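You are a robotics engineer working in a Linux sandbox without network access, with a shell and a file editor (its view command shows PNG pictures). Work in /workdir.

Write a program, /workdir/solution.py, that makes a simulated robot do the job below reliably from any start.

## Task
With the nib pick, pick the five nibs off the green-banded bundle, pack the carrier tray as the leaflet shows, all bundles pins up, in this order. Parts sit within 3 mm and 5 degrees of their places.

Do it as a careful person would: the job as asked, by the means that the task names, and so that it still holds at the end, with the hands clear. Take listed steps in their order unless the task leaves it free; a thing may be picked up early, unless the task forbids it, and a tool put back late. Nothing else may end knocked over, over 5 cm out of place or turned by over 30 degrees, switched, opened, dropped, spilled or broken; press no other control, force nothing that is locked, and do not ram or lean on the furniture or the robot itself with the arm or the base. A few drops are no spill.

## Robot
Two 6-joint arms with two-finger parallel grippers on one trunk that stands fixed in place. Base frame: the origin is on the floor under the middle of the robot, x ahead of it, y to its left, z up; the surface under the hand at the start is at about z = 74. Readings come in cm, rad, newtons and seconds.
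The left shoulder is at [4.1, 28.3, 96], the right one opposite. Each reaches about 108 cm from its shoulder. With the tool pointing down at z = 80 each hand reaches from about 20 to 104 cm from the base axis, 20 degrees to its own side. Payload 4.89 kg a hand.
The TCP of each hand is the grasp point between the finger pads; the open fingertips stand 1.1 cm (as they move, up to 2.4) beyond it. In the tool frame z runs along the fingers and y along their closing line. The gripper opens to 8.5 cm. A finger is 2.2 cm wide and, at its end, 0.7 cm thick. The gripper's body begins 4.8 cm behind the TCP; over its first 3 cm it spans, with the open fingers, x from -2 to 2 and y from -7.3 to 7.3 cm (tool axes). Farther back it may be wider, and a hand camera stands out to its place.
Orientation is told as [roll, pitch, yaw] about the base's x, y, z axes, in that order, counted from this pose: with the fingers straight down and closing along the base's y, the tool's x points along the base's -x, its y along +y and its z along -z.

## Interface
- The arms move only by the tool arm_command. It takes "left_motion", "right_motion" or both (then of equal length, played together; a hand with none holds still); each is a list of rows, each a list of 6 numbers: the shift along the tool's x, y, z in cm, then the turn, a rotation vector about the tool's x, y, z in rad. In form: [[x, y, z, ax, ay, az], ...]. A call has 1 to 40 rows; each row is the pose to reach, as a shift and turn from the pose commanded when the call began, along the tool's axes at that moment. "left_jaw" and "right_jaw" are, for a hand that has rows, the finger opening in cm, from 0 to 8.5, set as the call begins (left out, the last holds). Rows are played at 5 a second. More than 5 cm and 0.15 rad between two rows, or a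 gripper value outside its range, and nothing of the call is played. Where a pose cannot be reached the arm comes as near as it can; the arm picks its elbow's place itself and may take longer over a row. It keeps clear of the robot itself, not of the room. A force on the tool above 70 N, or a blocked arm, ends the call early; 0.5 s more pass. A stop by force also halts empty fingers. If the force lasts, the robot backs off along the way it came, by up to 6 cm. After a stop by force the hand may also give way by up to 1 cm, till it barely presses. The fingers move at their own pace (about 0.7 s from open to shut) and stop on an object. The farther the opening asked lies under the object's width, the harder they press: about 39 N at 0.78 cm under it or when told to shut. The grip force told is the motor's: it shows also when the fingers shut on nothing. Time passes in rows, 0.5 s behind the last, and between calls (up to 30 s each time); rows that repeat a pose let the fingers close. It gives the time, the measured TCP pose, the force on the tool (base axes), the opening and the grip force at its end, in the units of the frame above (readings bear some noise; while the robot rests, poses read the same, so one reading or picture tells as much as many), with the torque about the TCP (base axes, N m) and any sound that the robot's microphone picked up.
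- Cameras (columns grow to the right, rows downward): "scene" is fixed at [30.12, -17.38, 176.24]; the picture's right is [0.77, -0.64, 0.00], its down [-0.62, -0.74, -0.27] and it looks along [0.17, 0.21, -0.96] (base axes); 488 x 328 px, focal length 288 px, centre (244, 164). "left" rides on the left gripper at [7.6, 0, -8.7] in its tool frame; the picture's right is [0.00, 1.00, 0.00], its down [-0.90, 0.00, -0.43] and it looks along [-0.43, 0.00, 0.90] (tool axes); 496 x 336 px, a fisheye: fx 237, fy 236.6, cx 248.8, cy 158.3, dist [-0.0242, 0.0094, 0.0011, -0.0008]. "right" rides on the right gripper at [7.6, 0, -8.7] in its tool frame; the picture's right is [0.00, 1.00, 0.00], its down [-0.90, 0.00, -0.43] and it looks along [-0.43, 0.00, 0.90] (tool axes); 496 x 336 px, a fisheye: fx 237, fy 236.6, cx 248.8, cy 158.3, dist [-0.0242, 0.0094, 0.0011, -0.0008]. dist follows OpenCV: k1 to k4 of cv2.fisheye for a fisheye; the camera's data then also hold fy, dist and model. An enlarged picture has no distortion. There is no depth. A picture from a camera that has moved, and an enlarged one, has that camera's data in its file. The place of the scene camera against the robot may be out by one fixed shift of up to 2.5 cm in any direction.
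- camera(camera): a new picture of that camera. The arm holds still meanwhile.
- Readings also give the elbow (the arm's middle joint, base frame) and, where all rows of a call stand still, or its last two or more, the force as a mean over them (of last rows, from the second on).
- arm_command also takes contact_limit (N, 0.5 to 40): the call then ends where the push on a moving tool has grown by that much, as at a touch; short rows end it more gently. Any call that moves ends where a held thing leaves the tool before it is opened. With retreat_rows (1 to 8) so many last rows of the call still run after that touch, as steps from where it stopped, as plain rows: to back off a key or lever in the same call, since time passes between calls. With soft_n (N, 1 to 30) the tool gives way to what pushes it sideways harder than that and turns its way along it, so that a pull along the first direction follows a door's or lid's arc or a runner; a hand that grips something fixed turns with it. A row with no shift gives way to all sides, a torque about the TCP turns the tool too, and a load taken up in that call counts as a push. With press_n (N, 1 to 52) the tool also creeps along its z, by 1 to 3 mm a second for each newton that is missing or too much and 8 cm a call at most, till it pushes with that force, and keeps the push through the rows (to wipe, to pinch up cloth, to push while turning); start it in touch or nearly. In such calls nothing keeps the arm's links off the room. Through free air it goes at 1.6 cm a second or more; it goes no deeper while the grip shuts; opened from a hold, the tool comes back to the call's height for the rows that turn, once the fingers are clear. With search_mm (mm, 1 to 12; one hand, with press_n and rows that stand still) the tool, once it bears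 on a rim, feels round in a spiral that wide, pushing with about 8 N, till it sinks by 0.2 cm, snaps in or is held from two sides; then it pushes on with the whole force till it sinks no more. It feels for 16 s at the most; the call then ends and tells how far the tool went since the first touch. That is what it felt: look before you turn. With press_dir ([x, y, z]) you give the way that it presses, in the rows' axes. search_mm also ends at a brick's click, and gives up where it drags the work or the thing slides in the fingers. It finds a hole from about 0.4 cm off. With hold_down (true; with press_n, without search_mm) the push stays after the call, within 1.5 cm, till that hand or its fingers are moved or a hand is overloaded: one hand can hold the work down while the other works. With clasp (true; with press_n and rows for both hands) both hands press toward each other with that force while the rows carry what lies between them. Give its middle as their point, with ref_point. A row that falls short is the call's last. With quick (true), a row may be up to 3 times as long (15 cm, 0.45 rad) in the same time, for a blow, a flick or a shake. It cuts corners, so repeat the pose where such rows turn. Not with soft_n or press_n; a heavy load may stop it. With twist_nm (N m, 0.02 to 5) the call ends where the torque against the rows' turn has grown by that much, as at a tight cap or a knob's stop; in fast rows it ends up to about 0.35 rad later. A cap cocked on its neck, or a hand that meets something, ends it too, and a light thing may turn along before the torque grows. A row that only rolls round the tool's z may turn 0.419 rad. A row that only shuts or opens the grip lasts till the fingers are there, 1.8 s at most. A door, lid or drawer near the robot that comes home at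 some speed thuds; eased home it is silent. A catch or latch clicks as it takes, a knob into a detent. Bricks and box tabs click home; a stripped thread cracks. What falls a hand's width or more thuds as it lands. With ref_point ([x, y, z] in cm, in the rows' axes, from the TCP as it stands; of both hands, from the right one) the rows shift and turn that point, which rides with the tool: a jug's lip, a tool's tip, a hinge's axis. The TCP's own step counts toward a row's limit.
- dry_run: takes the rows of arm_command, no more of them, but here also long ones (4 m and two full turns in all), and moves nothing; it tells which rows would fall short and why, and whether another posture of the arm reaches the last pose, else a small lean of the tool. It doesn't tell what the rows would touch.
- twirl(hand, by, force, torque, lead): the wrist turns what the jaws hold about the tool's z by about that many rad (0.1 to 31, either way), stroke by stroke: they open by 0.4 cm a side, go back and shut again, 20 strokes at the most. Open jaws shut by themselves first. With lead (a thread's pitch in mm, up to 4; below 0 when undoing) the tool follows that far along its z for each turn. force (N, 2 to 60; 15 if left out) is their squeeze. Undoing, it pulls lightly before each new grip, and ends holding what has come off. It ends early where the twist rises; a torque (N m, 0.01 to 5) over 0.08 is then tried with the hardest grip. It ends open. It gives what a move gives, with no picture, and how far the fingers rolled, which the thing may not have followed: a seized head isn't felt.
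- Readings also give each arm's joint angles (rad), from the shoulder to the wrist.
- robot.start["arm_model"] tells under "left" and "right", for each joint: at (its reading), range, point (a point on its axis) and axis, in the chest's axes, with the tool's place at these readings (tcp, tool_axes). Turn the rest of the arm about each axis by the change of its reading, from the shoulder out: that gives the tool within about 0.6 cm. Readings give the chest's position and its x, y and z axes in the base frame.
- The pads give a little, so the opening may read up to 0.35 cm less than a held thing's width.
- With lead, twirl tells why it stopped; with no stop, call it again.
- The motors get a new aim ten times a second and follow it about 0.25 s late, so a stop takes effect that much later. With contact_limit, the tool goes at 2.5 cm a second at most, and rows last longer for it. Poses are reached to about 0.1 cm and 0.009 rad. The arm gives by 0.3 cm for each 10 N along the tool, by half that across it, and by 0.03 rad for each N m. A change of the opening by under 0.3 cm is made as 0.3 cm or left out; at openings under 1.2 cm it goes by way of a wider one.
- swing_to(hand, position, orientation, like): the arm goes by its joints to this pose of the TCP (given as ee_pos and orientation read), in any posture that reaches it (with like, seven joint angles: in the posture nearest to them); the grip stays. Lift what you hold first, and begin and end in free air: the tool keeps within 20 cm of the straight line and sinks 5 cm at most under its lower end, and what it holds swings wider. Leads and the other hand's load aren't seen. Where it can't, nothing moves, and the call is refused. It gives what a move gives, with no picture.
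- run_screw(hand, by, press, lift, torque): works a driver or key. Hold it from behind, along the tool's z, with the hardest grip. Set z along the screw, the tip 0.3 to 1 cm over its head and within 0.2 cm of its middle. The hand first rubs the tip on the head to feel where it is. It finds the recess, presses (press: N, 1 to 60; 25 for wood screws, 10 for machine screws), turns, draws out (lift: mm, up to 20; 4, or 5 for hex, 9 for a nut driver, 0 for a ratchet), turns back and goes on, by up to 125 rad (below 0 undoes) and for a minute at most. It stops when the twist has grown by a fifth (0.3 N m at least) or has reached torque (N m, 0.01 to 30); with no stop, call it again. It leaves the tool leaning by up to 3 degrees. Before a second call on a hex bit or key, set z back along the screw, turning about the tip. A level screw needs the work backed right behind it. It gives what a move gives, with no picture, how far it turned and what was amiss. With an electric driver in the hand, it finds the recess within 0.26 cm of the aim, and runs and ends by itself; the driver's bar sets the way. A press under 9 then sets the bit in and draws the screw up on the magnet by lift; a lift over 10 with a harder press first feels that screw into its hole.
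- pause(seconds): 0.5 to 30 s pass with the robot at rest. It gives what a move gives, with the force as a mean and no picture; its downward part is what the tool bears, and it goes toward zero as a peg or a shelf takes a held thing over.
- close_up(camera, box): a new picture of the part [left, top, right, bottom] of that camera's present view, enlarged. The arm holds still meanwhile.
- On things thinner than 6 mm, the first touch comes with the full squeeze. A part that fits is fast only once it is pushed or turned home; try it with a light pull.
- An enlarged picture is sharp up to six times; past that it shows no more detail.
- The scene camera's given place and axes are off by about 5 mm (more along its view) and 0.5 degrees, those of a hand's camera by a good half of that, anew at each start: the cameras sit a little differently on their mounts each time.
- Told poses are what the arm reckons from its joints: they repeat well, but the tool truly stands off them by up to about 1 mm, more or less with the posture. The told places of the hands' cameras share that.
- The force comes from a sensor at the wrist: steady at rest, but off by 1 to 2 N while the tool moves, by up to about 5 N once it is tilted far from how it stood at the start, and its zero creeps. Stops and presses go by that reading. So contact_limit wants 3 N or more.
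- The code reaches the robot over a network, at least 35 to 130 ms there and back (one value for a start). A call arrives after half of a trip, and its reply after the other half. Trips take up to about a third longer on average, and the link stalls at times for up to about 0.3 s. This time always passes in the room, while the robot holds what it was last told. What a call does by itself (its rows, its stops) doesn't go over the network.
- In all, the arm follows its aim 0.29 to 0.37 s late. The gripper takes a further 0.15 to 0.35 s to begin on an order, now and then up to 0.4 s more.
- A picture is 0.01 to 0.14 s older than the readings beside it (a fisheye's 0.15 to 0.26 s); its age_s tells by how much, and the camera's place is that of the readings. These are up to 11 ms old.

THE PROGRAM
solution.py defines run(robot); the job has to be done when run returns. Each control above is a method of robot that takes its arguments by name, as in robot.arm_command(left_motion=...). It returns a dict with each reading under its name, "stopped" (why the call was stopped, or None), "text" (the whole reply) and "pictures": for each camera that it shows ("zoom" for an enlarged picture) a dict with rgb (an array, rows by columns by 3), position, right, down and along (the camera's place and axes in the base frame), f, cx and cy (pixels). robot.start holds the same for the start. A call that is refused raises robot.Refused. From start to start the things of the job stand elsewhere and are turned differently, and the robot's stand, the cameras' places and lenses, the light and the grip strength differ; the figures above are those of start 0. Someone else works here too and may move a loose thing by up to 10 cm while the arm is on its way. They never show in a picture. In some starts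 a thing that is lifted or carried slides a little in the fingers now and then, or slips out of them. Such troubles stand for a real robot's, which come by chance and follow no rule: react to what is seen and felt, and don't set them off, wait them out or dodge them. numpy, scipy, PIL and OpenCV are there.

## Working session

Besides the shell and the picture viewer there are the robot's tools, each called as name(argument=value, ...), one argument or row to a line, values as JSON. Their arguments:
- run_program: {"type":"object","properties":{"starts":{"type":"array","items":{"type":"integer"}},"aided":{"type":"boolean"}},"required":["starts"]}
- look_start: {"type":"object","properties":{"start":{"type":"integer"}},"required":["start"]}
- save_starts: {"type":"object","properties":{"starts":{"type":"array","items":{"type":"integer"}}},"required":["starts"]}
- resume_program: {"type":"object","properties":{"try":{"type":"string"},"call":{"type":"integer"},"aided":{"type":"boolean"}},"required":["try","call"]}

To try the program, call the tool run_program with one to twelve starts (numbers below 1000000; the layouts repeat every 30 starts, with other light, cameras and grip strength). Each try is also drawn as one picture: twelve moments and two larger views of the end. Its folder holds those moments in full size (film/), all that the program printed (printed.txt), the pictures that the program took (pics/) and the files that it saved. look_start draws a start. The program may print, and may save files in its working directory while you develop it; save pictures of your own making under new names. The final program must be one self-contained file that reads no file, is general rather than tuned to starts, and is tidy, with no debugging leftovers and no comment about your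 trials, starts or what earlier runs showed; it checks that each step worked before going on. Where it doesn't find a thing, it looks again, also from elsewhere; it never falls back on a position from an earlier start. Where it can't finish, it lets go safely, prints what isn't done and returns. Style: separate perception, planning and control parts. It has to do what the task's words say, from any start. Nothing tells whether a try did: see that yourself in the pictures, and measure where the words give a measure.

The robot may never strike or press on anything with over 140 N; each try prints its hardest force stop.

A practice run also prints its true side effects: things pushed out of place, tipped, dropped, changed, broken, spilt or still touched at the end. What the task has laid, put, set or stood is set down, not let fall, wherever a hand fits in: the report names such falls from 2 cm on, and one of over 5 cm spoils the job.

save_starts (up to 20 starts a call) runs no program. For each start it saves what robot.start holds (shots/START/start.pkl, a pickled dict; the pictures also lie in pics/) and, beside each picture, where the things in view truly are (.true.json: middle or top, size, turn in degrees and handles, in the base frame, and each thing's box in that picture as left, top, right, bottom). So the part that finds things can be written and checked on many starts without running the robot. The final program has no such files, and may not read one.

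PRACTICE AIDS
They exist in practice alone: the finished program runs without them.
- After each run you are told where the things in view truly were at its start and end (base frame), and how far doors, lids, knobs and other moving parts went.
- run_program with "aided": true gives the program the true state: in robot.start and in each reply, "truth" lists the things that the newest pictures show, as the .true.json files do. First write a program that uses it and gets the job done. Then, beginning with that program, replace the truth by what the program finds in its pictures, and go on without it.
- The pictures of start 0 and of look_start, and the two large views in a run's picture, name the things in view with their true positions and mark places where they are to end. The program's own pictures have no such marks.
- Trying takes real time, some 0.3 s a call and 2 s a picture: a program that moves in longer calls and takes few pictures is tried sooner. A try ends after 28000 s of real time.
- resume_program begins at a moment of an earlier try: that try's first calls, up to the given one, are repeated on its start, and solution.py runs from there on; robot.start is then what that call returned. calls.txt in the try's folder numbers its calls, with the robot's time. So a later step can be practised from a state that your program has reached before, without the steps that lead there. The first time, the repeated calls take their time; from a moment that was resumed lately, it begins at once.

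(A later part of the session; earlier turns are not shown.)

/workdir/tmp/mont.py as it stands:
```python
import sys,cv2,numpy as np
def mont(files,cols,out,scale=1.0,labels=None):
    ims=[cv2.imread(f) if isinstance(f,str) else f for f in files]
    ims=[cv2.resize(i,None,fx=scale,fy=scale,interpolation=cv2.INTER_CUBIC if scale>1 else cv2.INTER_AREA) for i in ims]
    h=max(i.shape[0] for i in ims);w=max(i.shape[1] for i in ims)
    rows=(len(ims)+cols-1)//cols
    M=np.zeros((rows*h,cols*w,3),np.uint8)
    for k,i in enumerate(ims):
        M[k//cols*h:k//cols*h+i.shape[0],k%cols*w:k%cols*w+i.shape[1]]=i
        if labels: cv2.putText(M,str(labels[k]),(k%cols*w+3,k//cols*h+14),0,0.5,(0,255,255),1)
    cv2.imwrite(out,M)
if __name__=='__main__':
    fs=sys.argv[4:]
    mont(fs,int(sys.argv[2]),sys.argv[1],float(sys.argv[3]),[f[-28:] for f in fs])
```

```bash
cd /workdir
mkdir -p src; cat > src/a_geom.py <<'E'
import itertools
import numpy as np
import cv2
from scipy import ndimage
from scipy.optimize import least_squares
from scipy.spatial.transform import Rotation

HANDS = ("left", "right")
OTHER = {"left": "right", "right": "left"}
SIDE = {"left": 1.0, "right": -1.0}
UP = np.array([0.0, 0.0, 1.0])
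TOOL_DOWN = np.diag([-1.0, 1.0, -1.0])
CAMERA_AT = np.array([7.6, 0.0, -8.7])
CAMERA_AXIS = np.array([-0.43, 0.0, 0.903])


# ---------------------------------------------------------------- geometry

def unit(v):
    v = np.asarray(v, float)
    return v / np.linalg.norm(v)


def turn(vector):
    return Rotation.from_rotvec(vector).as_matrix()


def turn_vector(matrix):
    return Rotation.from_matrix(matrix).as_rotvec()


def about_z(angle):
    return turn([0.0, 0.0, angle])


def heading(angle):
    return np.array([np.cos(angle), np.sin(angle), 0.0])


def bearing(v):
    return float(np.arctan2(v[1], v[0]))


def wrap(angle, period=2 * np.pi):
    return (angle + period / 2) % period - period / 2


class Pose:
    """A rigid frame: origin p and axes R (as columns)."""

    def __init__(self, p=(0.0, 0.0, 0.0), R=None):
        self.p = np.array(p, float)
        self.R = np.eye(3) if R is None else np.array(R, float)

    def __matmul__(self, other):
        return Pose(self.p + self.R @ other.p, self.R @ other.R)

    def __call__(self, points):
        return np.asarray(points, float) @ self.R.T + self.p

    def inverse(self):
        return Pose(-self.R.T @ self.p, self.R.T)

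    def local(self, points):
        return (np.asarray(points, float) - self.p) @ self.R

    def shifted(self, shift):
        return Pose(self.p + shift, self.R)

    def nudged(self, twist):
        """The frame after a shift and a turn along its own axes."""
        return self @ Pose(twist[:3], turn(twist[3:]))

    def twist_to(self, other):
        step = self.inverse() @ other
        return np.r_[step.p, turn_vector(step.R)]

    def blend(self, other, share):
        return self.nudged(self.twist_to(other) * share)

    @property
    def yaw(self):
        return bearing(self.R[:, 0])


def tool_axes(yaw, pitch=0.0):
    """Tool pointing down, camera looking toward `yaw`; pitch > 0 swings the fingers that way."""
    return about_z(yaw) @ turn([0.0, -pitch, 0.0]) @ TOOL_DOWN
E
cat > src/b_kin.py <<'E'


# -------------------------------------------------------------- kinematics

class ArmModel:
    """Forward and inverse kinematics of one arm, from the model that the robot tells."""

    USED = [0, 1, 3, 4, 5, 6]

    def __init__(self, model, chest):
        pick = lambda key: np.array(model[key], float)[self.USED]
        self.home, self.limits = pick("at"), pick("range")
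        self.points, self.axes = pick("point") + chest, pick("axis")
        self.tool = Pose(np.array(model["tcp"]) + chest,
                         Rotation.from_matrix(np.array(model["tool_axes"]).T).as_matrix())

    def chain(self, q):
        """The tool's pose, and the points and axes of the joints."""
        R, t = np.eye(3), np.zeros(3)
        points, axes = [], []
        for point, axis, step in zip(self.points, self.axes, turn(self.axes * (q - self.home)[:, None])):
            points.append(R @ point + t)
            axes.append(R @ axis)
            t = t + R @ (point - step @ point)
            R = R @ step
        return Pose(t, R) @ self.tool, np.array(points), np.array(axes)

    def solve(self, goal, seed, rounds=25):
        """Joint angles near `seed` that reach `goal`, or None."""
        q = np.array(seed, float)
        for _ in range(rounds):
            tool, points, axes = self.chain(q)
            miss = np.r_[(goal.p - tool.p) / 30, turn_vector(goal.R @ tool.R.T)]
            if np.abs(miss).max() < 1e-3:
                return q
            J = np.vstack([np.cross(axes, tool.p - points).T / 30, axes.T])
            step = np.linalg.solve(J.T @ J + 1e-4 * np.eye(6), J.T @ miss)
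            q += step / max(1.0, np.abs(step).max() / 0.5)
            q[2] = max(q[2], 0.05)
        return None

    def margin(self, q):
        """How far, in rad, a posture stays from joint limits, a straight elbow and a flat wrist."""
        return min((q - self.limits[:, 0]).min(), (self.limits[:, 1] - q).min(),
                   q[2] - 0.22, q[4] - 0.25, np.pi - 0.25 - q[4])

    def posture(self, goal):
        """The working posture (elbow up, wrist unflipped) for a tool pose, or None."""
        wrist = goal.p - 24.2 * goal.R[:, 2] - self.points[0]
        reach = np.hypot(wrist[0], wrist[1])
        if reach > 96:
            return None
        seed = np.array([0.0, 0.4, 1.5, 1.9, np.pi / 2, 0.0])
        plain = self.chain(seed)[0]
        seed[0] = wrap(bearing(wrist) - bearing(plain.p - self.points[0])) * self.axes[0, 2]
        plain, _, axes = self.chain(seed)
        roll = Rotation.from_matrix(plain.R.T @ goal.R).as_quat()
        seed[5] = wrap(2 * np.arctan2(roll[2], roll[3])) * np.sign(axes[5] @ plain.R[:, 2])
        q = self.solve(goal, seed)
        if q is not None:
            q[5] = wrap(q[5])
        return q

    def ease(self, goal):
        """The posture's margin for a tool pose; negative where it is out of reach."""
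        q = self.posture(goal)
        return -1.0 if q is None else self.margin(q)
E
cat > tmp/lib.py <<'E'
import glob,pickle,sys
sys.path.insert(0,'/workdir/tmp')
for _f in sorted(glob.glob('/workdir/src/[a-y]_*.py')): exec(compile(open(_f).read(),_f,'exec'))
np.set_printoptions(precision=3,suppress=True,linewidth=170)
def start(s): return pickle.load(open(f'/workdir/shots/{s}/start.pkl','rb'))
def models(s=0):
    d=start(s); return {h:ArmModel(d['arm_model'][h],np.array(d['chest position'])) for h in HANDS}
E
python3 - <<'E'
import sys,time; sys.path.insert(0,'tmp')
from lib import *
M=models()
D=pickle.load(open('runs/007_start0/D.pkl','rb'))
for d in D[::3]:
    h=d['h'];r=d['read'];q=np.array(r[h+'_joint angles'])[ArmModel.USED]
    P=Pose(r[h+'_ee_pos'],Rotation.from_euler('xyz',r[h+'_orientation']).as_matrix()@TOOL_DOWN)
    t=time.time();q2=M[h].posture(P)
    print(h,M[h].chain(q)[0].twist_to(P),q2-q if q2 is not None else None,round(time.time()-t,4))
for h in HANDS:
  print(h)
  for pitch in (0,0.2,0.35,0.5,0.78):
    row=[]
    for y in (-30,-10,0,10,30):
        x=50
        while M[h].ease(Pose([x,y,80],tool_axes(np.arctan2(y-42*SIDE[h],x-6),pitch)))>0:x+=1
        row.append(x-1)
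    print(pitch,row)
E
```

```text
left [ 0.02  -0.025 -0.053  0.001 -0.001  0.002] [ 0.    -0.001  0.001  0.001 -0.    -0.002] 0.0012
left [ 0.034 -0.021 -0.056  0.002  0.001  0.   ] [-0.    -0.001  0.002  0.001 -0.002 -0.   ] 0.001
left [-0.005 -0.016 -0.034 -0.001  0.001 -0.001] [ 0.    -0.    -0.002 -0.003  0.001  0.001] 0.0008
left [-0.036  0.035  0.022 -0.001 -0.     0.   ] [-0.    -0.     0.001  0.001  0.001 -0.   ] 0.0007
right [ 0.056  0.052 -0.004 -0.     0.     0.   ] [ 0.001 -0.001  0.001  0.    -0.     0.001] 0.0007
right [ 0.011 -0.089  0.001  0.     0.001  0.002] [-0.001 -0.001  0.003  0.001  0.001  0.001] 0.0011
right [ 0.058  0.077  0.044 -0.001  0.001 -0.003] [ 0.001  0.     0.001  0.    -0.001 -0.002] 0.0009
right [ 0.048  0.021  0.032  0.001  0.002 -0.001] [ 0.001  0.     0.    -0.001  0.    -0.   ] 0.0006
left
0 [62, 81, 87, 92, 96]
0.2 [70, 87, 92, 97, 101]
0.35 [75, 91, 96, 100, 105]
0.5 [79, 94, 99, 103, 107]
0.78 [84, 98, 103, 107, 111]
right
0 [96, 92, 87, 81, 62]
0.2 [101, 97, 92, 87, 70]
0.35 [105, 100, 96, 91, 75]
0.5 [107, 103, 99, 94, 79]
0.78 [111, 107, 103, 98, 84]
```

```bash
cd /workdir; cat > src/c_view.py <<'E'


# ----------------------------------------------------------------- cameras

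class View:
    """A picture together with the place and the lens of the camera that took it."""

    def __init__(self, picture, correction=np.zeros(6)):
        self.rgb = np.asarray(picture["rgb"]).astype(np.float32)
        axes = np.column_stack([picture["right"], picture["down"], picture["along"]])
        self.told = Pose(picture["position"], Rotation.from_matrix(axes).as_matrix())
        self.eye = self.told.nudged(correction)
        self.focal = np.array([picture["f"], picture.get("fy", picture["f"])])
        self.centre = np.array([picture["cx"], picture["cy"]]) - 0.5
        self.fisheye = np.array(picture["dist"]) if picture.get("model") == "fisheye" else None
        self.size = np.array(self.rgb.shape[1::-1])

    def _bend(self, angle):
        return angle * np.polyval(np.r_[self.fisheye[::-1], 1.0], angle ** 2)

    def project(self, points, eye=None):
        q = (eye or self.eye).local(points)
        if self.fisheye is None:
            return self.centre + self.focal * q[..., :2] / np.maximum(q[..., 2:], 1e-3)
        radius = np.maximum(np.linalg.norm(q[..., :2], axis=-1, keepdims=True), 1e-9)
        return self.centre + self.focal * q[..., :2] / radius * self._bend(np.arctan2(radius, q[..., 2:]))

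    def rays(self, pixels):
        q = (np.asarray(pixels, float) - self.centre) / self.focal
        if self.fisheye is not None:
            radius = np.maximum(np.linalg.norm(q, axis=-1, keepdims=True), 1e-9)
            angles = np.linspace(0, 1.5, 300)
            q = q / radius * np.tan(np.interp(radius, self._bend(angles), angles))
        rays = np.concatenate([q, np.ones_like(q[..., :1])], axis=-1) @ self.eye.R.T
        return rays / np.linalg.norm(rays, axis=-1, keepdims=True)

    def on_plane(self, pixels, point, normal=UP):
        rays = self.rays(pixels)
        return self.eye.p + rays * ((np.asarray(point) - self.eye.p) @ normal / (rays @ normal))[..., None]

    def at_height(self, pixels, z):
        return self.on_plane(pixels, UP * z)

    def inside(self, pixels, border=2):
        return np.all((pixels >= border) & (pixels <= self.size - 1 - border), axis=-1)

    def sample(self, pixels, image=None):
        image = self.rgb if image is None else image
        pixels = np.asarray(pixels, np.float32)
        flat = pixels.reshape(-1, pixels.shape[-2], 2)
        values = cv2.remap(image, flat, None, cv2.INTER_LINEAR, borderMode=cv2.BORDER_REPLICATE)
        return values.reshape(pixels.shape[:-1] + image.shape[2:])

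    def pixels_per_cm(self, point):
        return self.focal[0] / np.linalg.norm(np.asarray(point) - self.eye.p)
E
cat > src/m_ctl.py <<'E'


# ----------------------------------------------------------------- control

class Trouble(Exception):
    """A step did not work."""


class Hand:
    """One arm with its gripper and camera; takes poses in the base frame."""

    ROW_CM, ROW_RAD, ROWS = 4.5, 0.14, 40

    def __init__(self, robot, name):
        self.robot, self.name = robot, name
        start = robot.start
        self.model = ArmModel(start["arm_model"][name], np.array(start["chest position"], float))
        self.correction = np.zeros(6)
        self.mounts = []
        self.note(start)
        self.aim = self.pose
        self.jaw = 8.5
        self.view = View(start["pictures"][name])
        self.mounts.append(self.pose.inverse() @ self.view.told)

    def note(self, reply):
        get = lambda key: np.array(reply[f"{self.name}_{key}"], float)
        self.pose = Pose(get("ee_pos"), Rotation.from_euler("xyz", get("orientation")).as_matrix() @ TOOL_DOWN)
        self.q = get("joint angles")[ArmModel.USED]
        self.force, self.torque = get("force"), get("torque")
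        self.gap, self.grip = float(get("finger_gap")), float(get("finger_force"))
        self.reply = reply

    def play(self, poses, jaw=None, touching=False, **options):
        """Goes through the poses, one per row; tells why it was stopped, or None."""
        poses = list(poses)
        while poses:
            rows = []
            for pose in poses[:self.ROWS]:
                row = self.aim.twist_to(pose)
                if rows and np.linalg.norm(row[3:]) > 2.0:
                    break
                rows.append([float(v) for v in row])
            orders = {f"{self.name}_motion": rows}
            if jaw is not None and jaw != self.jaw:
                self.jaw = orders[f"{self.name}_jaw"] = float(jaw)
            reply = self.robot.arm_command(**orders, **options)
            self.note(reply)
            self.aim, poses = poses[len(rows) - 1], poses[len(rows):]
            miss = self.aim.twist_to(self.pose)
            astray = np.linalg.norm(miss[:3]) > 0.3 or np.linalg.norm(miss[3:]) > 0.02
            if reply["stopped"] or (astray and not touching):
                if DEBUG: print('STOP', self.name, reply['stopped'], miss.round(3), [l for l in reply['text'].split('\n') if not l.startswith(('left_','right_','chest','t:'))])
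                self.aim = self.pose
                return reply["stopped"] or "fell short"
        return None

    def line(self, goal, step=ROW_CM, start=None):
        start = start or self.aim
        twist = start.twist_to(goal)
        count = max(1, int(np.ceil(max(np.linalg.norm(twist[:3]) / step, np.linalg.norm(twist[3:]) / self.ROW_RAD))))
        return [start.blend(goal, (i + 1) / count) for i in range(count)]

    def move(self, goal, step=ROW_CM, rest=0, **options):
        return self.play(self.line(goal, step) + [goal] * rest, **options)

    def shift(self, by, **options):
        return self.move(self.aim.shifted(np.asarray(by, float)), **options)

    def set_jaw(self, opening, rows=5):
        return self.play([self.aim] * rows, jaw=opening, touching=True)

    def sweep(self, goal):
        """Poses along a straight way to `goal`, turning the way that the joints allow."""
        there = self.model.posture(goal)
        if there is None:
            raise Trouble(f"the {self.name} hand cannot reach {goal.p.round(1)}")
        start = self.aim
        first = start.R @ self.model.chain(self.q)[0].R.T
        last = goal.R @ self.model.chain(there)[0].R.T
        def at(share):
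            fix = turn(turn_vector(first) * (1 - share) + turn_vector(last) * share)
            return Pose(start.p + (goal.p - start.p) * share, fix @ self.model.chain(self.q + (there - self.q) * share)[0].R)
        count = max(1, int(np.ceil(np.linalg.norm(goal.p - start.p) / self.ROW_CM)))
        while True:
            poses = [at(i / count) for i in range(count + 1)]
            worst = max(np.linalg.norm(a.twist_to(b)[3:]) for a, b in zip(poses, poses[1:]))
            if worst <= 0.125:
                return poses[1:]
            count = max(count + 1, int(count * worst / 0.125))

    def fly(self, goal, **options):
        return self.play(self.sweep(goal) + [goal] * 2, **options)

    def look(self):
        self.view = View(self.robot.camera(camera=self.name)["pictures"][self.name], self.correction)
        return self.view

    def eye(self, pose=None):
        mount = Pose(np.mean([m.p for m in self.mounts], axis=0), Rotation.from_matrix([m.R for m in self.mounts]).mean().as_matrix())
        return ((pose or self.pose) @ mount).nudged(self.correction)

    def zoom(self, point, width):
        """An enlarged picture, about `width` cm wide, round a point."""
        view, eye = self.view, self.eye()
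        centre = view.project(point, eye) + 0.5
        half = max(0.5 * width * view.focal[0] / np.linalg.norm(point - eye.p), 30)
        half = min(half, view.size[1] / 2)
        centre = np.clip(centre, half, view.size - half)
        reply = self.robot.close_up(camera=self.name, box=[float(v) for v in np.r_[centre - half, centre + half]])
        view = View(reply["pictures"]["zoom"], self.correction)
        self.mounts.append(self.pose.inverse() @ view.told)
        return view


def viewpoint(target, distance, axes):
    """The tool pose from which the hand camera has `target` in the middle of its picture."""
    return Pose(np.asarray(target) - axes @ (CAMERA_AT + CAMERA_AXIS * distance), axes)
E
cat > tmp/exp_head.py <<'E'

DEBUG=True
import pickle
np.set_printoptions(precision=3,suppress=True,linewidth=170)
CAL0={'left':np.array([.1386,-.1768,-.2161,.0057,-.0104,-.0022]),'right':np.array([.0398,-.0779,-.5435,-.0007,-.0057,-.0026])}
def keep(v,name):
    cv2.imwrite(name+'.png',v.rgb[...,::-1].astype(np.uint8))
    d=dict(v.__dict__); d['rgb']=v.rgb.astype(np.uint8); d['told']=(v.told.p,v.told.R); d['eye']=(v.eye.p,v.eye.R)
    pickle.dump(d,open(name+'.pkl','wb')); return v
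def hands0(robot):
    H=[Hand(robot,h) for h in HANDS]
    for h in H: h.correction=CAL0[h.name]
    return H
E
cat >> tmp/lib.py <<'E'
import builtins
DEBUG=True
def load(name):
    d=pickle.load(open(name if name.endswith('.pkl') else name+'.pkl','rb')); v=View.__new__(View); v.__dict__.update(d)
    v.rgb=d['rgb'].astype(np.float32); v.told=Pose(*d['told']); v.eye=Pose(*d['eye']); return v
E
cat > exp.sh <<'E'
#!/bin/sh
# usage: exp.sh file  -> solution.py = library + experiment
cd /workdir; cat src/[a-y]_*.py tmp/exp_head.py $1 > solution.py; python3 -c "import ast;ast.parse(open('solution.py').read())"
E
chmod +x exp.sh; cat > tmp/e1.py <<'E'
def run(robot):
    L,R=hands0(robot)
    L.fly(Pose([60,12,100],tool_axes(0)))
    # right camera looks at left hand from the side
    R.fly(viewpoint([57,12,106],32,tool_axes(np.pi/2,1.0)))
    for j in (8.5,4.0,0.0):
        L.set_jaw(j); print(L.gap,L.grip)
        keep(R.zoom(np.array([57,12,106.]),26),f'side{j}'); print(L.pose.p,L.pose.R)
    L.fly(Pose([57,12,100],tool_axes(np.pi/2)))
    for j in (0.0,4.0,5.0,8.5):
        L.set_jaw(j); print(L.gap,L.grip)
        keep(R.zoom(np.array([57,12,104.]),20),f'front{j}'); print(L.pose.p,L.pose.R)
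    R.fly(Pose([55,-25,105],tool_axes(0)))
    L.fly(viewpoint([72,24,76],24,tool_axes(1.5,0.75)))
    keep(L.zoom(np.array([72,20,76.]),15),'rack1')
    L.fly(viewpoint([72,24,76],24,tool_axes(0,0.44*-1)))
    keep(L.zoom(np.array([72,24,76.]),19),'rack2')
    L.fly(viewpoint([54,28,76],30,tool_axes(0,-0.3)))
    keep(L.zoom(np.array([54,28,76.]),32),'bin1')
    L.fly(viewpoint([54,28,76],30,tool_axes(0,0.5)))
    keep(L.zoom(np.array([54,28,76.]),32),'bin2')
    # move the tray
    a=np.radians(40); c=np.array([70.9,-1.4,74])
    g=c-heading(a)*7.55+UP*5.0
    A=tool_axes(a-np.pi/2)
    L.fly(Pose(g+UP*10,A),jaw=3)
    L.move(Pose(g,A)); L.set_jaw(0); print(L.gap,L.grip)
    L.shift([0,0,0.5],rest=2); print(L.force,L.torque)
    T=Pose(c+[-6,1,0],about_z(-a))@Pose(-c)
    L.move(T@L.aim,step=1.5); L.shift([0,0,-.5]); L.set_jaw(3); L.shift([0,0,15])
E
./exp.sh tmp/e1.py
```

```text
(no output)
```

run_program(
  starts=[0],
)

```text
start 0: the program ran to its end; ended at 60 s after 34 calls; force stops 0; side effects: none; picture: runs/008_start0/film.png
truly, at the start (base frame, cm): nib pick middle [48.0, -6.2, 75.7], turned -90.0 degrees; green-banded bundle middle [46.0, 9.0, 76.0], turned 159.0 degrees; carrier tray middle [70.9, -1.4, 76.2], turned 40.0 degrees; slotted divider middle [66.9, 24.0, 76.3], turned -90.0 degrees; slotted divider middle [70.3, 24.0, 76.3], turned -90.0 degrees; slotted divider middle [73.7, 24.0, 76.3], turned -90.0 degrees; slotted divider middle [77.1, 24.0, 76.3], turned -90.0 degrees; picked tube bundle middle [49.3, 32.6, 76.3], turned -79.0 degrees; picked tube bundle middle [57.0, 33.5, 77.7], turned -44.0 degrees; picked tube bundle middle [50.5, 22.2, 76.3], turned 88.0 degrees; picked tube bundle middle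 [58.2, 23.1, 76.3], turned -86.0 degrees; picked tube bundle middle [47.8, -28.4, 77.7], turned 74.0 degrees; picked tube bundle middle [55.6, -27.8, 76.3], turned 97.0 degrees; picked tube bundle middle [48.5, -38.7, 76.3], turned -83.0 degrees; picked tube bundle middle [56.3, -38.2, 77.7], turned -166.0 degrees; dust hood middle [75.1, -26.3, 77.2], turned -83.0 degrees
truly, at the end (base frame, cm): nib pick middle [48.0, -6.2, 75.7], turned -90.0 degrees; green-banded bundle middle [46.0, 9.0, 76.0], turned 159.0 degrees; carrier tray middle [65.2, -0.5, 76.2], turned 0.0 degrees; slotted divider middle [66.9, 24.0, 76.3], turned -90.0 degrees; slotted divider middle [70.3, 24.0, 76.3], turned -90.0 degrees; slotted divider middle [73.7, 24.0, 76.3], turned -90.0 degrees; slotted divider middle [77.1, 24.0, 76.3], turned -90.0 degrees; picked tube bundle middle [49.3, 32.6, 76.3], turned -79.0 degrees; picked tube bundle middle [57.0, 33.5, 77.7], turned -44.0 degrees; picked tube bundle middle [50.5, 22.2, 76.3], turned 88.0 degrees; picked tube bundle middle [58.2, 23.1, 76.3], turned -86.0 degrees; picked tube bundle middle [47.8, -28.4, 77.7], turned 74.0 degrees; picked tube bundle middle [55.6, -27.8, 76.3], turned 97.0 degrees; picked tube bundle middle [48.5, -38.7, 76.3], turned -83.0 degrees; picked tube bundle middle [56.3, -38.2, 77.7], turned -166.0 degrees; dust hood middle [75.1, -26.3, 77.2], turned -83.0 degrees
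8.51 0.0
[59.96 12.04 99.97] [[-1.  0.  0.]
 [ 0.  1.  0.]
 [ 0.  0. -1.]]
4.0 0.0
[59.96 12.04 99.97] [[-1.  0.  0.]
 [ 0.  1.  0.]
 [ 0.  0. -1.]]
0.0 31.7
[59.96 12.04 99.97] [[-1.  0.  0.]
 [ 0.  1.  0.]
 [ 0.  0. -1.]]
0.0 31.5
[56.96 12.   99.98] [[-0.002 -1.     0.002]
 [-1.     0.002  0.002]
 [-0.002 -0.002 -1.   ]]
4.0 0.0
[56.96 12.   99.98] [[-0.002 -1.     0.002]
 [-1.     0.002  0.002]
 [-0.002 -0.002 -1.   ]]
5.0 0.1
[56.96 12.   99.98] [[-0.002 -1.     0.002]
 [-1.     0.002  0.002]
 [-0.002 -0.002 -1.   ]]
8.47 0.1
[56.96 12.   99.98] [[-0.002 -1.     0.002]
 [-1.     0.002  0.002]
 [-0.002 -0.002 -1.   ]]
1.04 38.7
[-0.4 -0.1 -2.9] [-0.1   0.11  0.  ]
```

```bash
cd /workdir
cd runs/008_start0; python3 ../../tmp/mont.py ../../tmp/a.png 4 0.8 side8.5.png side0.0.png front0.0.png front4.0.png front8.5.png rack1.png rack2.png bin2.png
```

```text
(no output)
```

View /workdir/tmp/a.png

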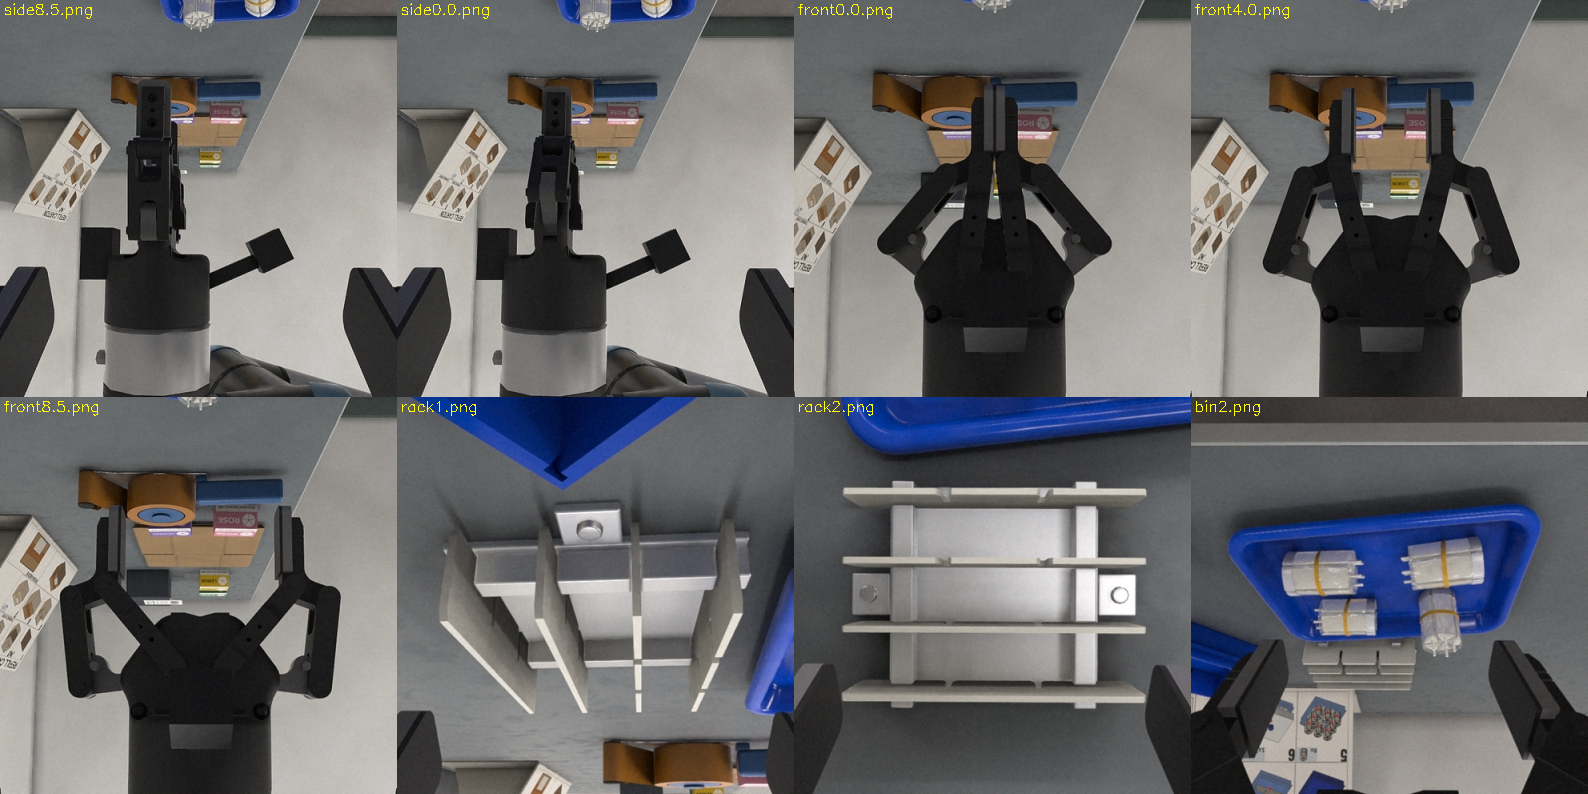

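```bash
cd /workdir; cat >> tmp/lib.py <<'E'
def rectify(v,o,ex,ey,rx,ry,s,grid=1.0,gain=1.0):
    """plane picture with grid; x right, y down"""
    xs=np.arange(rx[0],rx[1],1/s); ys=np.arange(ry[0],ry[1],1/s)
    X,Y=np.meshgrid(xs,ys); P=np.asarray(o,float)+X[...,None]*np.asarray(ex,float)+Y[...,None]*np.asarray(ey,float)
    uv=v.project(P); im=v.sample(uv); im[~v.inside(uv,0)]=0
    im=np.ascontiguousarray((255*np.clip(im/255,0,1)**(1/gain))[...,::-1]).astype(np.uint8)
    if grid:
        ov=im.copy()
        for g in np.arange(np.ceil(rx[0]/grid)*grid,rx[1],grid):
            c=int(round((g-rx[0])*s)); ov[:,c:c+1]=(0,255,0); cv2.putText(im,f'{g:g}',(c+1,10),0,.35,(0,255,255),1)
        for g in np.arange(np.ceil(ry[0]/grid)*grid,ry[1],grid):
            c=int(round((g-ry[0])*s)); ov[c:c+1]=(0,255,0); cv2.putText(im,f'{g:g}',(1,c-1),0,.35,(0,255,255),1)
        m=(ov!=im).any(2)&(ov==(0,255,0)).all(2); im[m]=(im[m]*.65+ov[m]*.35).astype(np.uint8)
    return im
from mont import mont
E
python3 - <<'E'
import sys; sys.path.insert(0,'tmp')
from lib import *
d='runs/008_start0/'
ims=[rectify(load(d+n),[56.96,12-1.1,99.98],[1,0,0],[0,0,-1],(-8,8),(-10,3),32,gain=1.6) for n in('front0.0','front4.0','front8.5')]
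ims.append(rectify(load(d+'side0.0'),[59.96,12.04,99.97],[-1,0,0],[0,0,-1],(-6,10),(-15,3),24,gain=1.6))
ims.append(rectify(load(d+'rack1'),[72,24-5.2,74],[1,0,0],[0,0,-1],(-8,8),(-6,2),32))
ims.append(rectify(load('runs/008_start0/bin2'),[70.3-3.4,24,74],[0,1,0],[0,0,-1],(-8,8),(-6,2),32))
mont(ims,3,'tmp/a.png')
E
```

```text
(no output)
```

View /workdir/tmp/a.png

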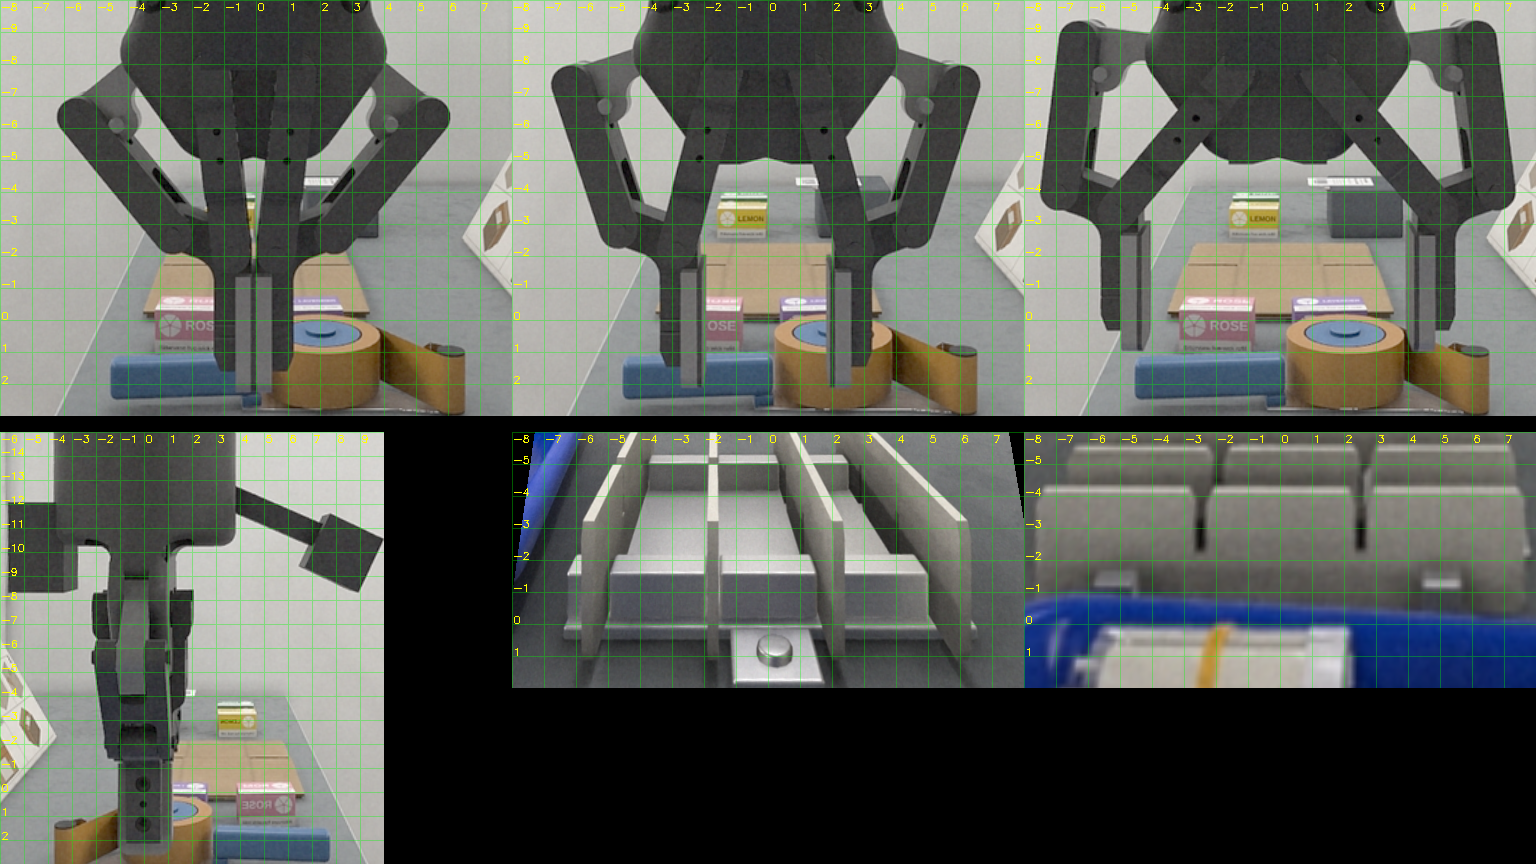

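```bash
cd /workdir
cat > tmp/e2.py <<'E'
def run(robot):
    L,R=hands0(robot)
    a=np.radians(159); c=np.array([46,9,76.])
    for A in (tool_axes(a,-np.pi/4),tool_axes(a-np.pi,np.pi/4)):
        G=Pose(c+heading(a)*0.9+UP*0.8,A); print(L.model.posture(G),L.model.ease(G))
        if L.model.ease(G)>0.05: break
    B=Pose(c-heading(a)*3.4,np.column_stack([UP,np.cross(heading(a),UP),heading(a)]))
    L.fly(G.shifted(UP*10),jaw=6.5); L.move(G,step=2.5); L.set_jaw(0); print(L.gap,L.grip,L.force)
    inhand=L.pose.inverse()@B
    L.shift([0,0,12])
    P=Pose([48,-6.2-1.0,77.0],tool_axes(-np.pi/2,-np.pi/4))
    R.fly(P.shifted(UP*10),jaw=3.5); R.move(P,step=2.5); keep(R.zoom(np.array([48,-3,75.7]),10),'pg0'); R.set_jaw(0); print(R.gap,R.grip,R.force)
    keep(R.zoom(np.array([48,-3,75.7]),10),'pg1')
    tip=R.pose.local([48,0.15,75.7]); print('tip',tip)
    R.shift([0,0,10]); R.shift([0,-10,3])
    W=Pose([50,0,90],about_z(0.0)@turn([np.radians(15),0,0]))
    n=np.array([0,-.866,.5]); u=np.array([0,.5,.866])
    Bw=W@Pose([0,0,0],np.column_stack([u,np.cross(-n,u),-n]))
    GL=Bw@inhand.inverse(); print(L.model.posture(GL),L.model.ease(GL))
    L.fly(GL)
    A=W.R@P.R
    GR=Pose(W.p-A@tip-W.R[:,1]*2,A); print(R.model.posture(GR),R.model.ease(GR))
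    R.fly(GR)
    keep(R.zoom(Bw.p,6),'r0'); keep(L.zoom(Bw.p,6),'l0'); R.look(); L.look(); robot.camera(camera='scene')
    R.shift([3,0,0],rest=2); keep(R.zoom(Bw.p,6),'r1')
    R.shift([-6,0,0],rest=2); keep(R.zoom(Bw.p,6),'r2')
    R.move(GR,rest=2)
    print(repr(Bw.p),repr(Bw.R),R.pose.p)
E
./exp.sh tmp/e2.py
```

```text
(no output)
```

run_program(
  starts=[0],
)

```text
start 0: the program ran to its end; ended at 31 s after 23 calls; force stops 0; side effects: ct sample is still touched; picture: runs/009_start0/film.png
truly, at the start (base frame, cm): nib pick middle [48.0, -6.2, 75.7], turned -90.0 degrees; green-banded bundle middle [46.0, 9.0, 76.0], turned 159.0 degrees; carrier tray middle [70.9, -1.4, 76.2], turned 40.0 degrees; slotted divider middle [66.9, 24.0, 76.3], turned -90.0 degrees; slotted divider middle [70.3, 24.0, 76.3], turned -90.0 degrees; slotted divider middle [73.7, 24.0, 76.3], turned -90.0 degrees; slotted divider middle [77.1, 24.0, 76.3], turned -90.0 degrees; picked tube bundle middle [49.3, 32.6, 76.3], turned -79.0 degrees; picked tube bundle middle [57.0, 33.5, 77.7], turned -44.0 degrees; picked tube bundle middle [50.5, 22.2, 76.3], turned 88.0 degrees; picked tube bundle middle [58.2, 23.1, 76.3], turned -86.0 degrees; picked tube bundle middle [47.8, -28.4, 77.7], turned 74.0 degrees; picked tube bundle middle [55.6, -27.8, 76.3], turned 97.0 degrees; picked tube bundle middle [48.5, -38.7, 76.3], turned -83.0 degrees; picked tube bundle middle [56.3, -38.2, 77.7], turned -166.0 degrees; dust hood middle [75.1, -26.3, 77.2], turned -83.0 degrees
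truly, at the end (base frame, cm): nib pick middle [50.0, -8.1, 87.9], turned -90.0 degrees; green-banded bundle middle [50.0, 3.3, 89.2], turned -91.0 degrees; carrier tray middle [70.9, -1.4, 76.2], turned 40.0 degrees; slotted divider middle [66.9, 24.0, 76.3], turned -90.0 degrees; slotted divider middle [70.3, 24.0, 76.3], turned -90.0 degrees; slotted divider middle [73.7, 24.0, 76.3], turned -90.0 degrees; slotted divider middle [77.1, 24.0, 76.3], turned -90.0 degrees; picked tube bundle middle [49.3, 32.6, 76.3], turned -79.0 degrees; picked tube bundle middle [57.0, 33.5, 77.7], turned -44.0 degrees; picked tube bundle middle [50.5, 22.2, 76.3], turned 88.0 degrees; picked tube bundle middle [58.2, 23.1, 76.3], turned -86.0 degrees; picked tube bundle middle [47.8, -28.4, 77.7], turned 74.0 degrees; picked tube bundle middle [55.6, -27.8, 76.3], turned 97.0 degrees; picked tube bundle middle [48.5, -38.7, 76.3], turned -83.0 degrees; picked tube bundle middle [56.3, -38.2, 77.7], turned -166.0 degrees; dust hood middle [75.1, -26.3, 77.2], turned -83.0 degrees
[ 0.463  0.795  2.47   4.049  1.639 -3.073] -0.01901933041019488
[0.462 0.795 2.47  4.048 1.639 0.068] 0.3919651403256541
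4.03 38.2 [-1.3 -1.4  0.6]
1.04 38.5 [ 1.8  2.1 -0.5]
tip [4.316 0.043 6.093]
[ 0.073  0.404  2.246  2.774  0.528 -1.423] 0.27844030578773604
[-0.039  0.35   2.288  2.57   0.525  1.492] 0.27490604751414893
array([50.,  0., 90.]) array([[ 0.   ,  1.   ,  0.   ],
       [ 0.259,  0.   ,  0.966],
       [ 0.966,  0.   , -0.259]]) [49.92 -9.36 88.81]
```

```bash
cd /workdir/runs/009_start0; ls pics | tail -16; python3 ../../tmp/mont.py ../../tmp/a.png 3 1 pg1.png r0.png l0.png r1.png $(ls pics/*_scene.png | tail -1) $(ls pics/*_right.png | tail -1)
```

```text
011_zoom.json
011_zoom.png
018_zoom.json
018_zoom.png
019_zoom.json
019_zoom.png
020_right.json
020_right.png
021_left.json
021_left.png
022_scene.json
022_scene.png
024_zoom.json
024_zoom.png
026_zoom.json
026_zoom.png
```

View /workdir/tmp/a.png

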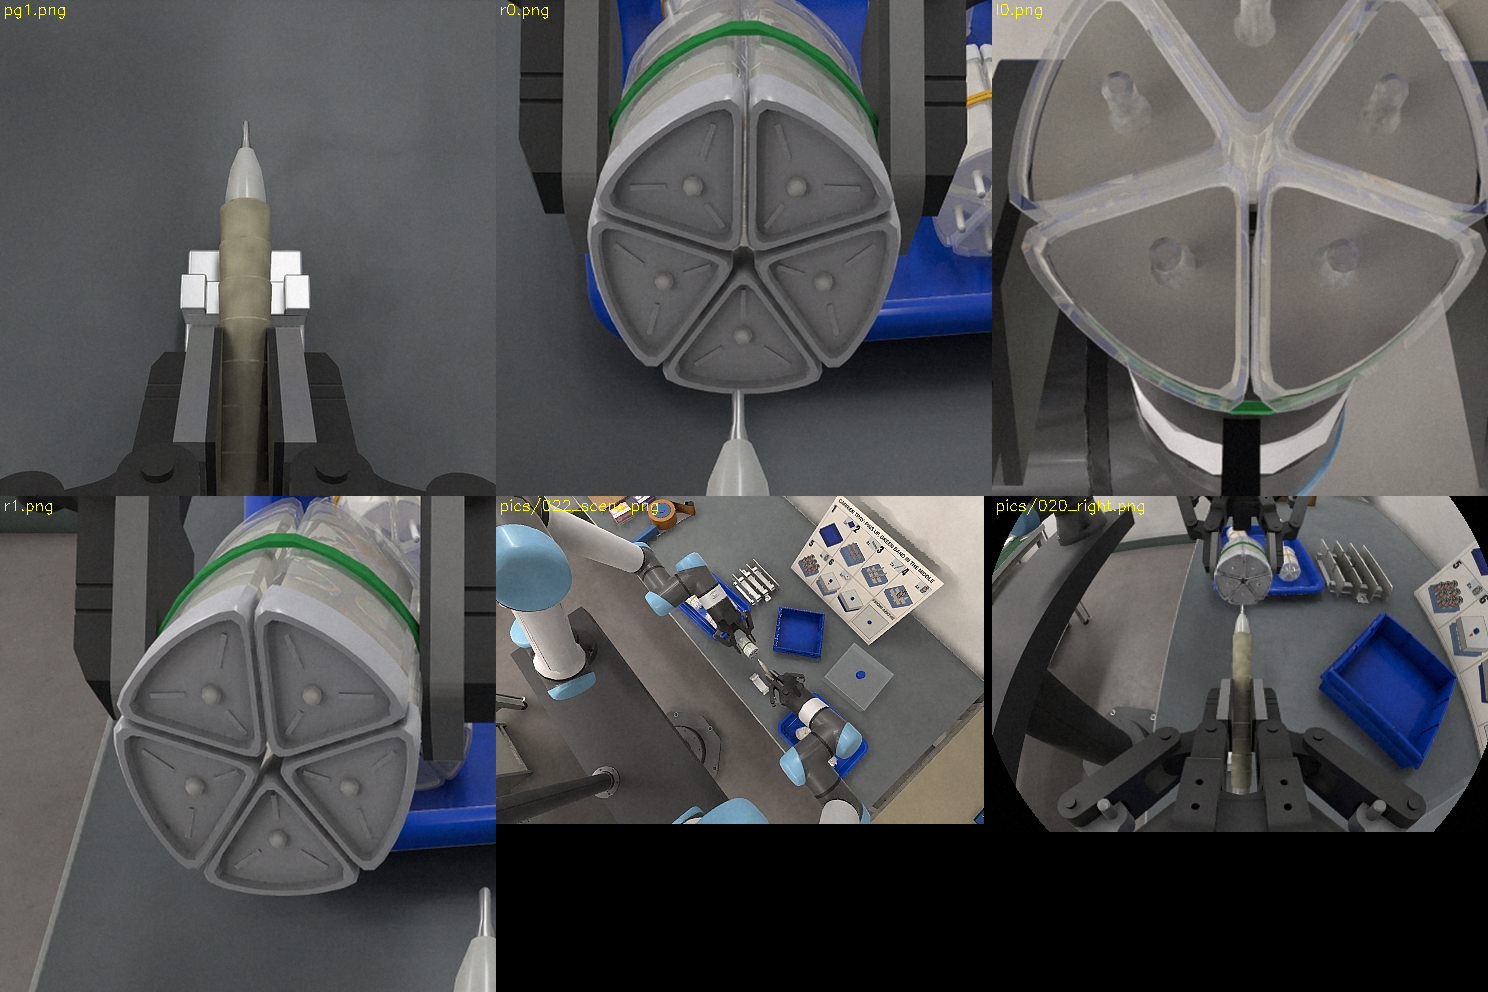

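```bash
cd /workdir; cat >> src/c_view.py <<'E'


def triangulate(views, pixels):
    """The point nearest to the sight lines through the given pixels."""
    A, b = np.zeros((3, 3)), np.zeros(3)
    for view, pixel in zip(views, pixels):
        ray = view.rays(pixel)
        across = np.eye(3) - np.outer(ray, ray)
        A, b = A + across, b + across @ view.eye.p
    return np.linalg.solve(A, b)
E
python3 - <<'E'
import sys; sys.path.insert(0,'tmp')
from lib import *
d='runs/009_start0/'
V=[load(d+n) for n in('r0','r1','r2')]
a=np.array([(196,187),(301,187),(167,281),(328,282),(246,335.)]); b=np.array([(211,198),(311,198),(195,290),(349,291),(277,342.)])
Bw=Pose([50,0,90],[[0,1,0],[.259,0,.966],[.966,0,-.259]])
N=np.array([triangulate(V[:2],[p,q]) for p,q in zip(a,b)])
print(N); print(Bw.local(N), Bw.local(N).mean(0))
tool=Pose([49.92,-9.36,88.81],turn([np.radians(15),0,0])@tool_axes(-np.pi/2,-np.pi/4))
t=tool([4.316,0.043,6.093]); print(t,V[0].project(t))
c=N.mean(0)
ims=[rectify(v,c+Bw.R[:,2]*0.0,Bw.R[:,1],-Bw.R[:,0],(-2.5,2.5),(-2.5,2.5),100,grid=0) for v in V]
ims+=[cv2.resize(V[0].rgb[360:460,190:290,::-1].astype(np.uint8),None,fx=5,fy=5,interpolation=cv2.INTER_CUBIC)]
ims+=[rectify(load('runs/004_start0/pick2') if 0 else View(pickle.load(open('runs/004_start0/'+n+'.pkl','rb')),np.array([.0398,-.0779,-.5435,-.0007,-.0057,-.0026])),[48,-6.2,75.7],[0,1,0],[1,0,0],r,(-3,3),80,grid=.5) for n,r in(('pick1',(-7,-1)),('pick2',(1,7)))]
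mont(ims,3,'tmp/a.png')
E
```

```text
[[49.329  0.387 90.869]
 [50.667  0.301 90.93 ]
 [48.91   0.087 89.625]
 [51.074 -0.017 89.695]
 [49.981 -0.167 88.915]]
[[ 0.94  -0.671  0.148]
 [ 0.976  0.667  0.05 ]
 [-0.339 -1.09   0.182]
 [-0.299  1.074  0.063]
 [-1.091 -0.019  0.12 ]] [ 0.037 -0.008  0.112]
[49.963 -1.925 89.501] [245.264 394.079]
```

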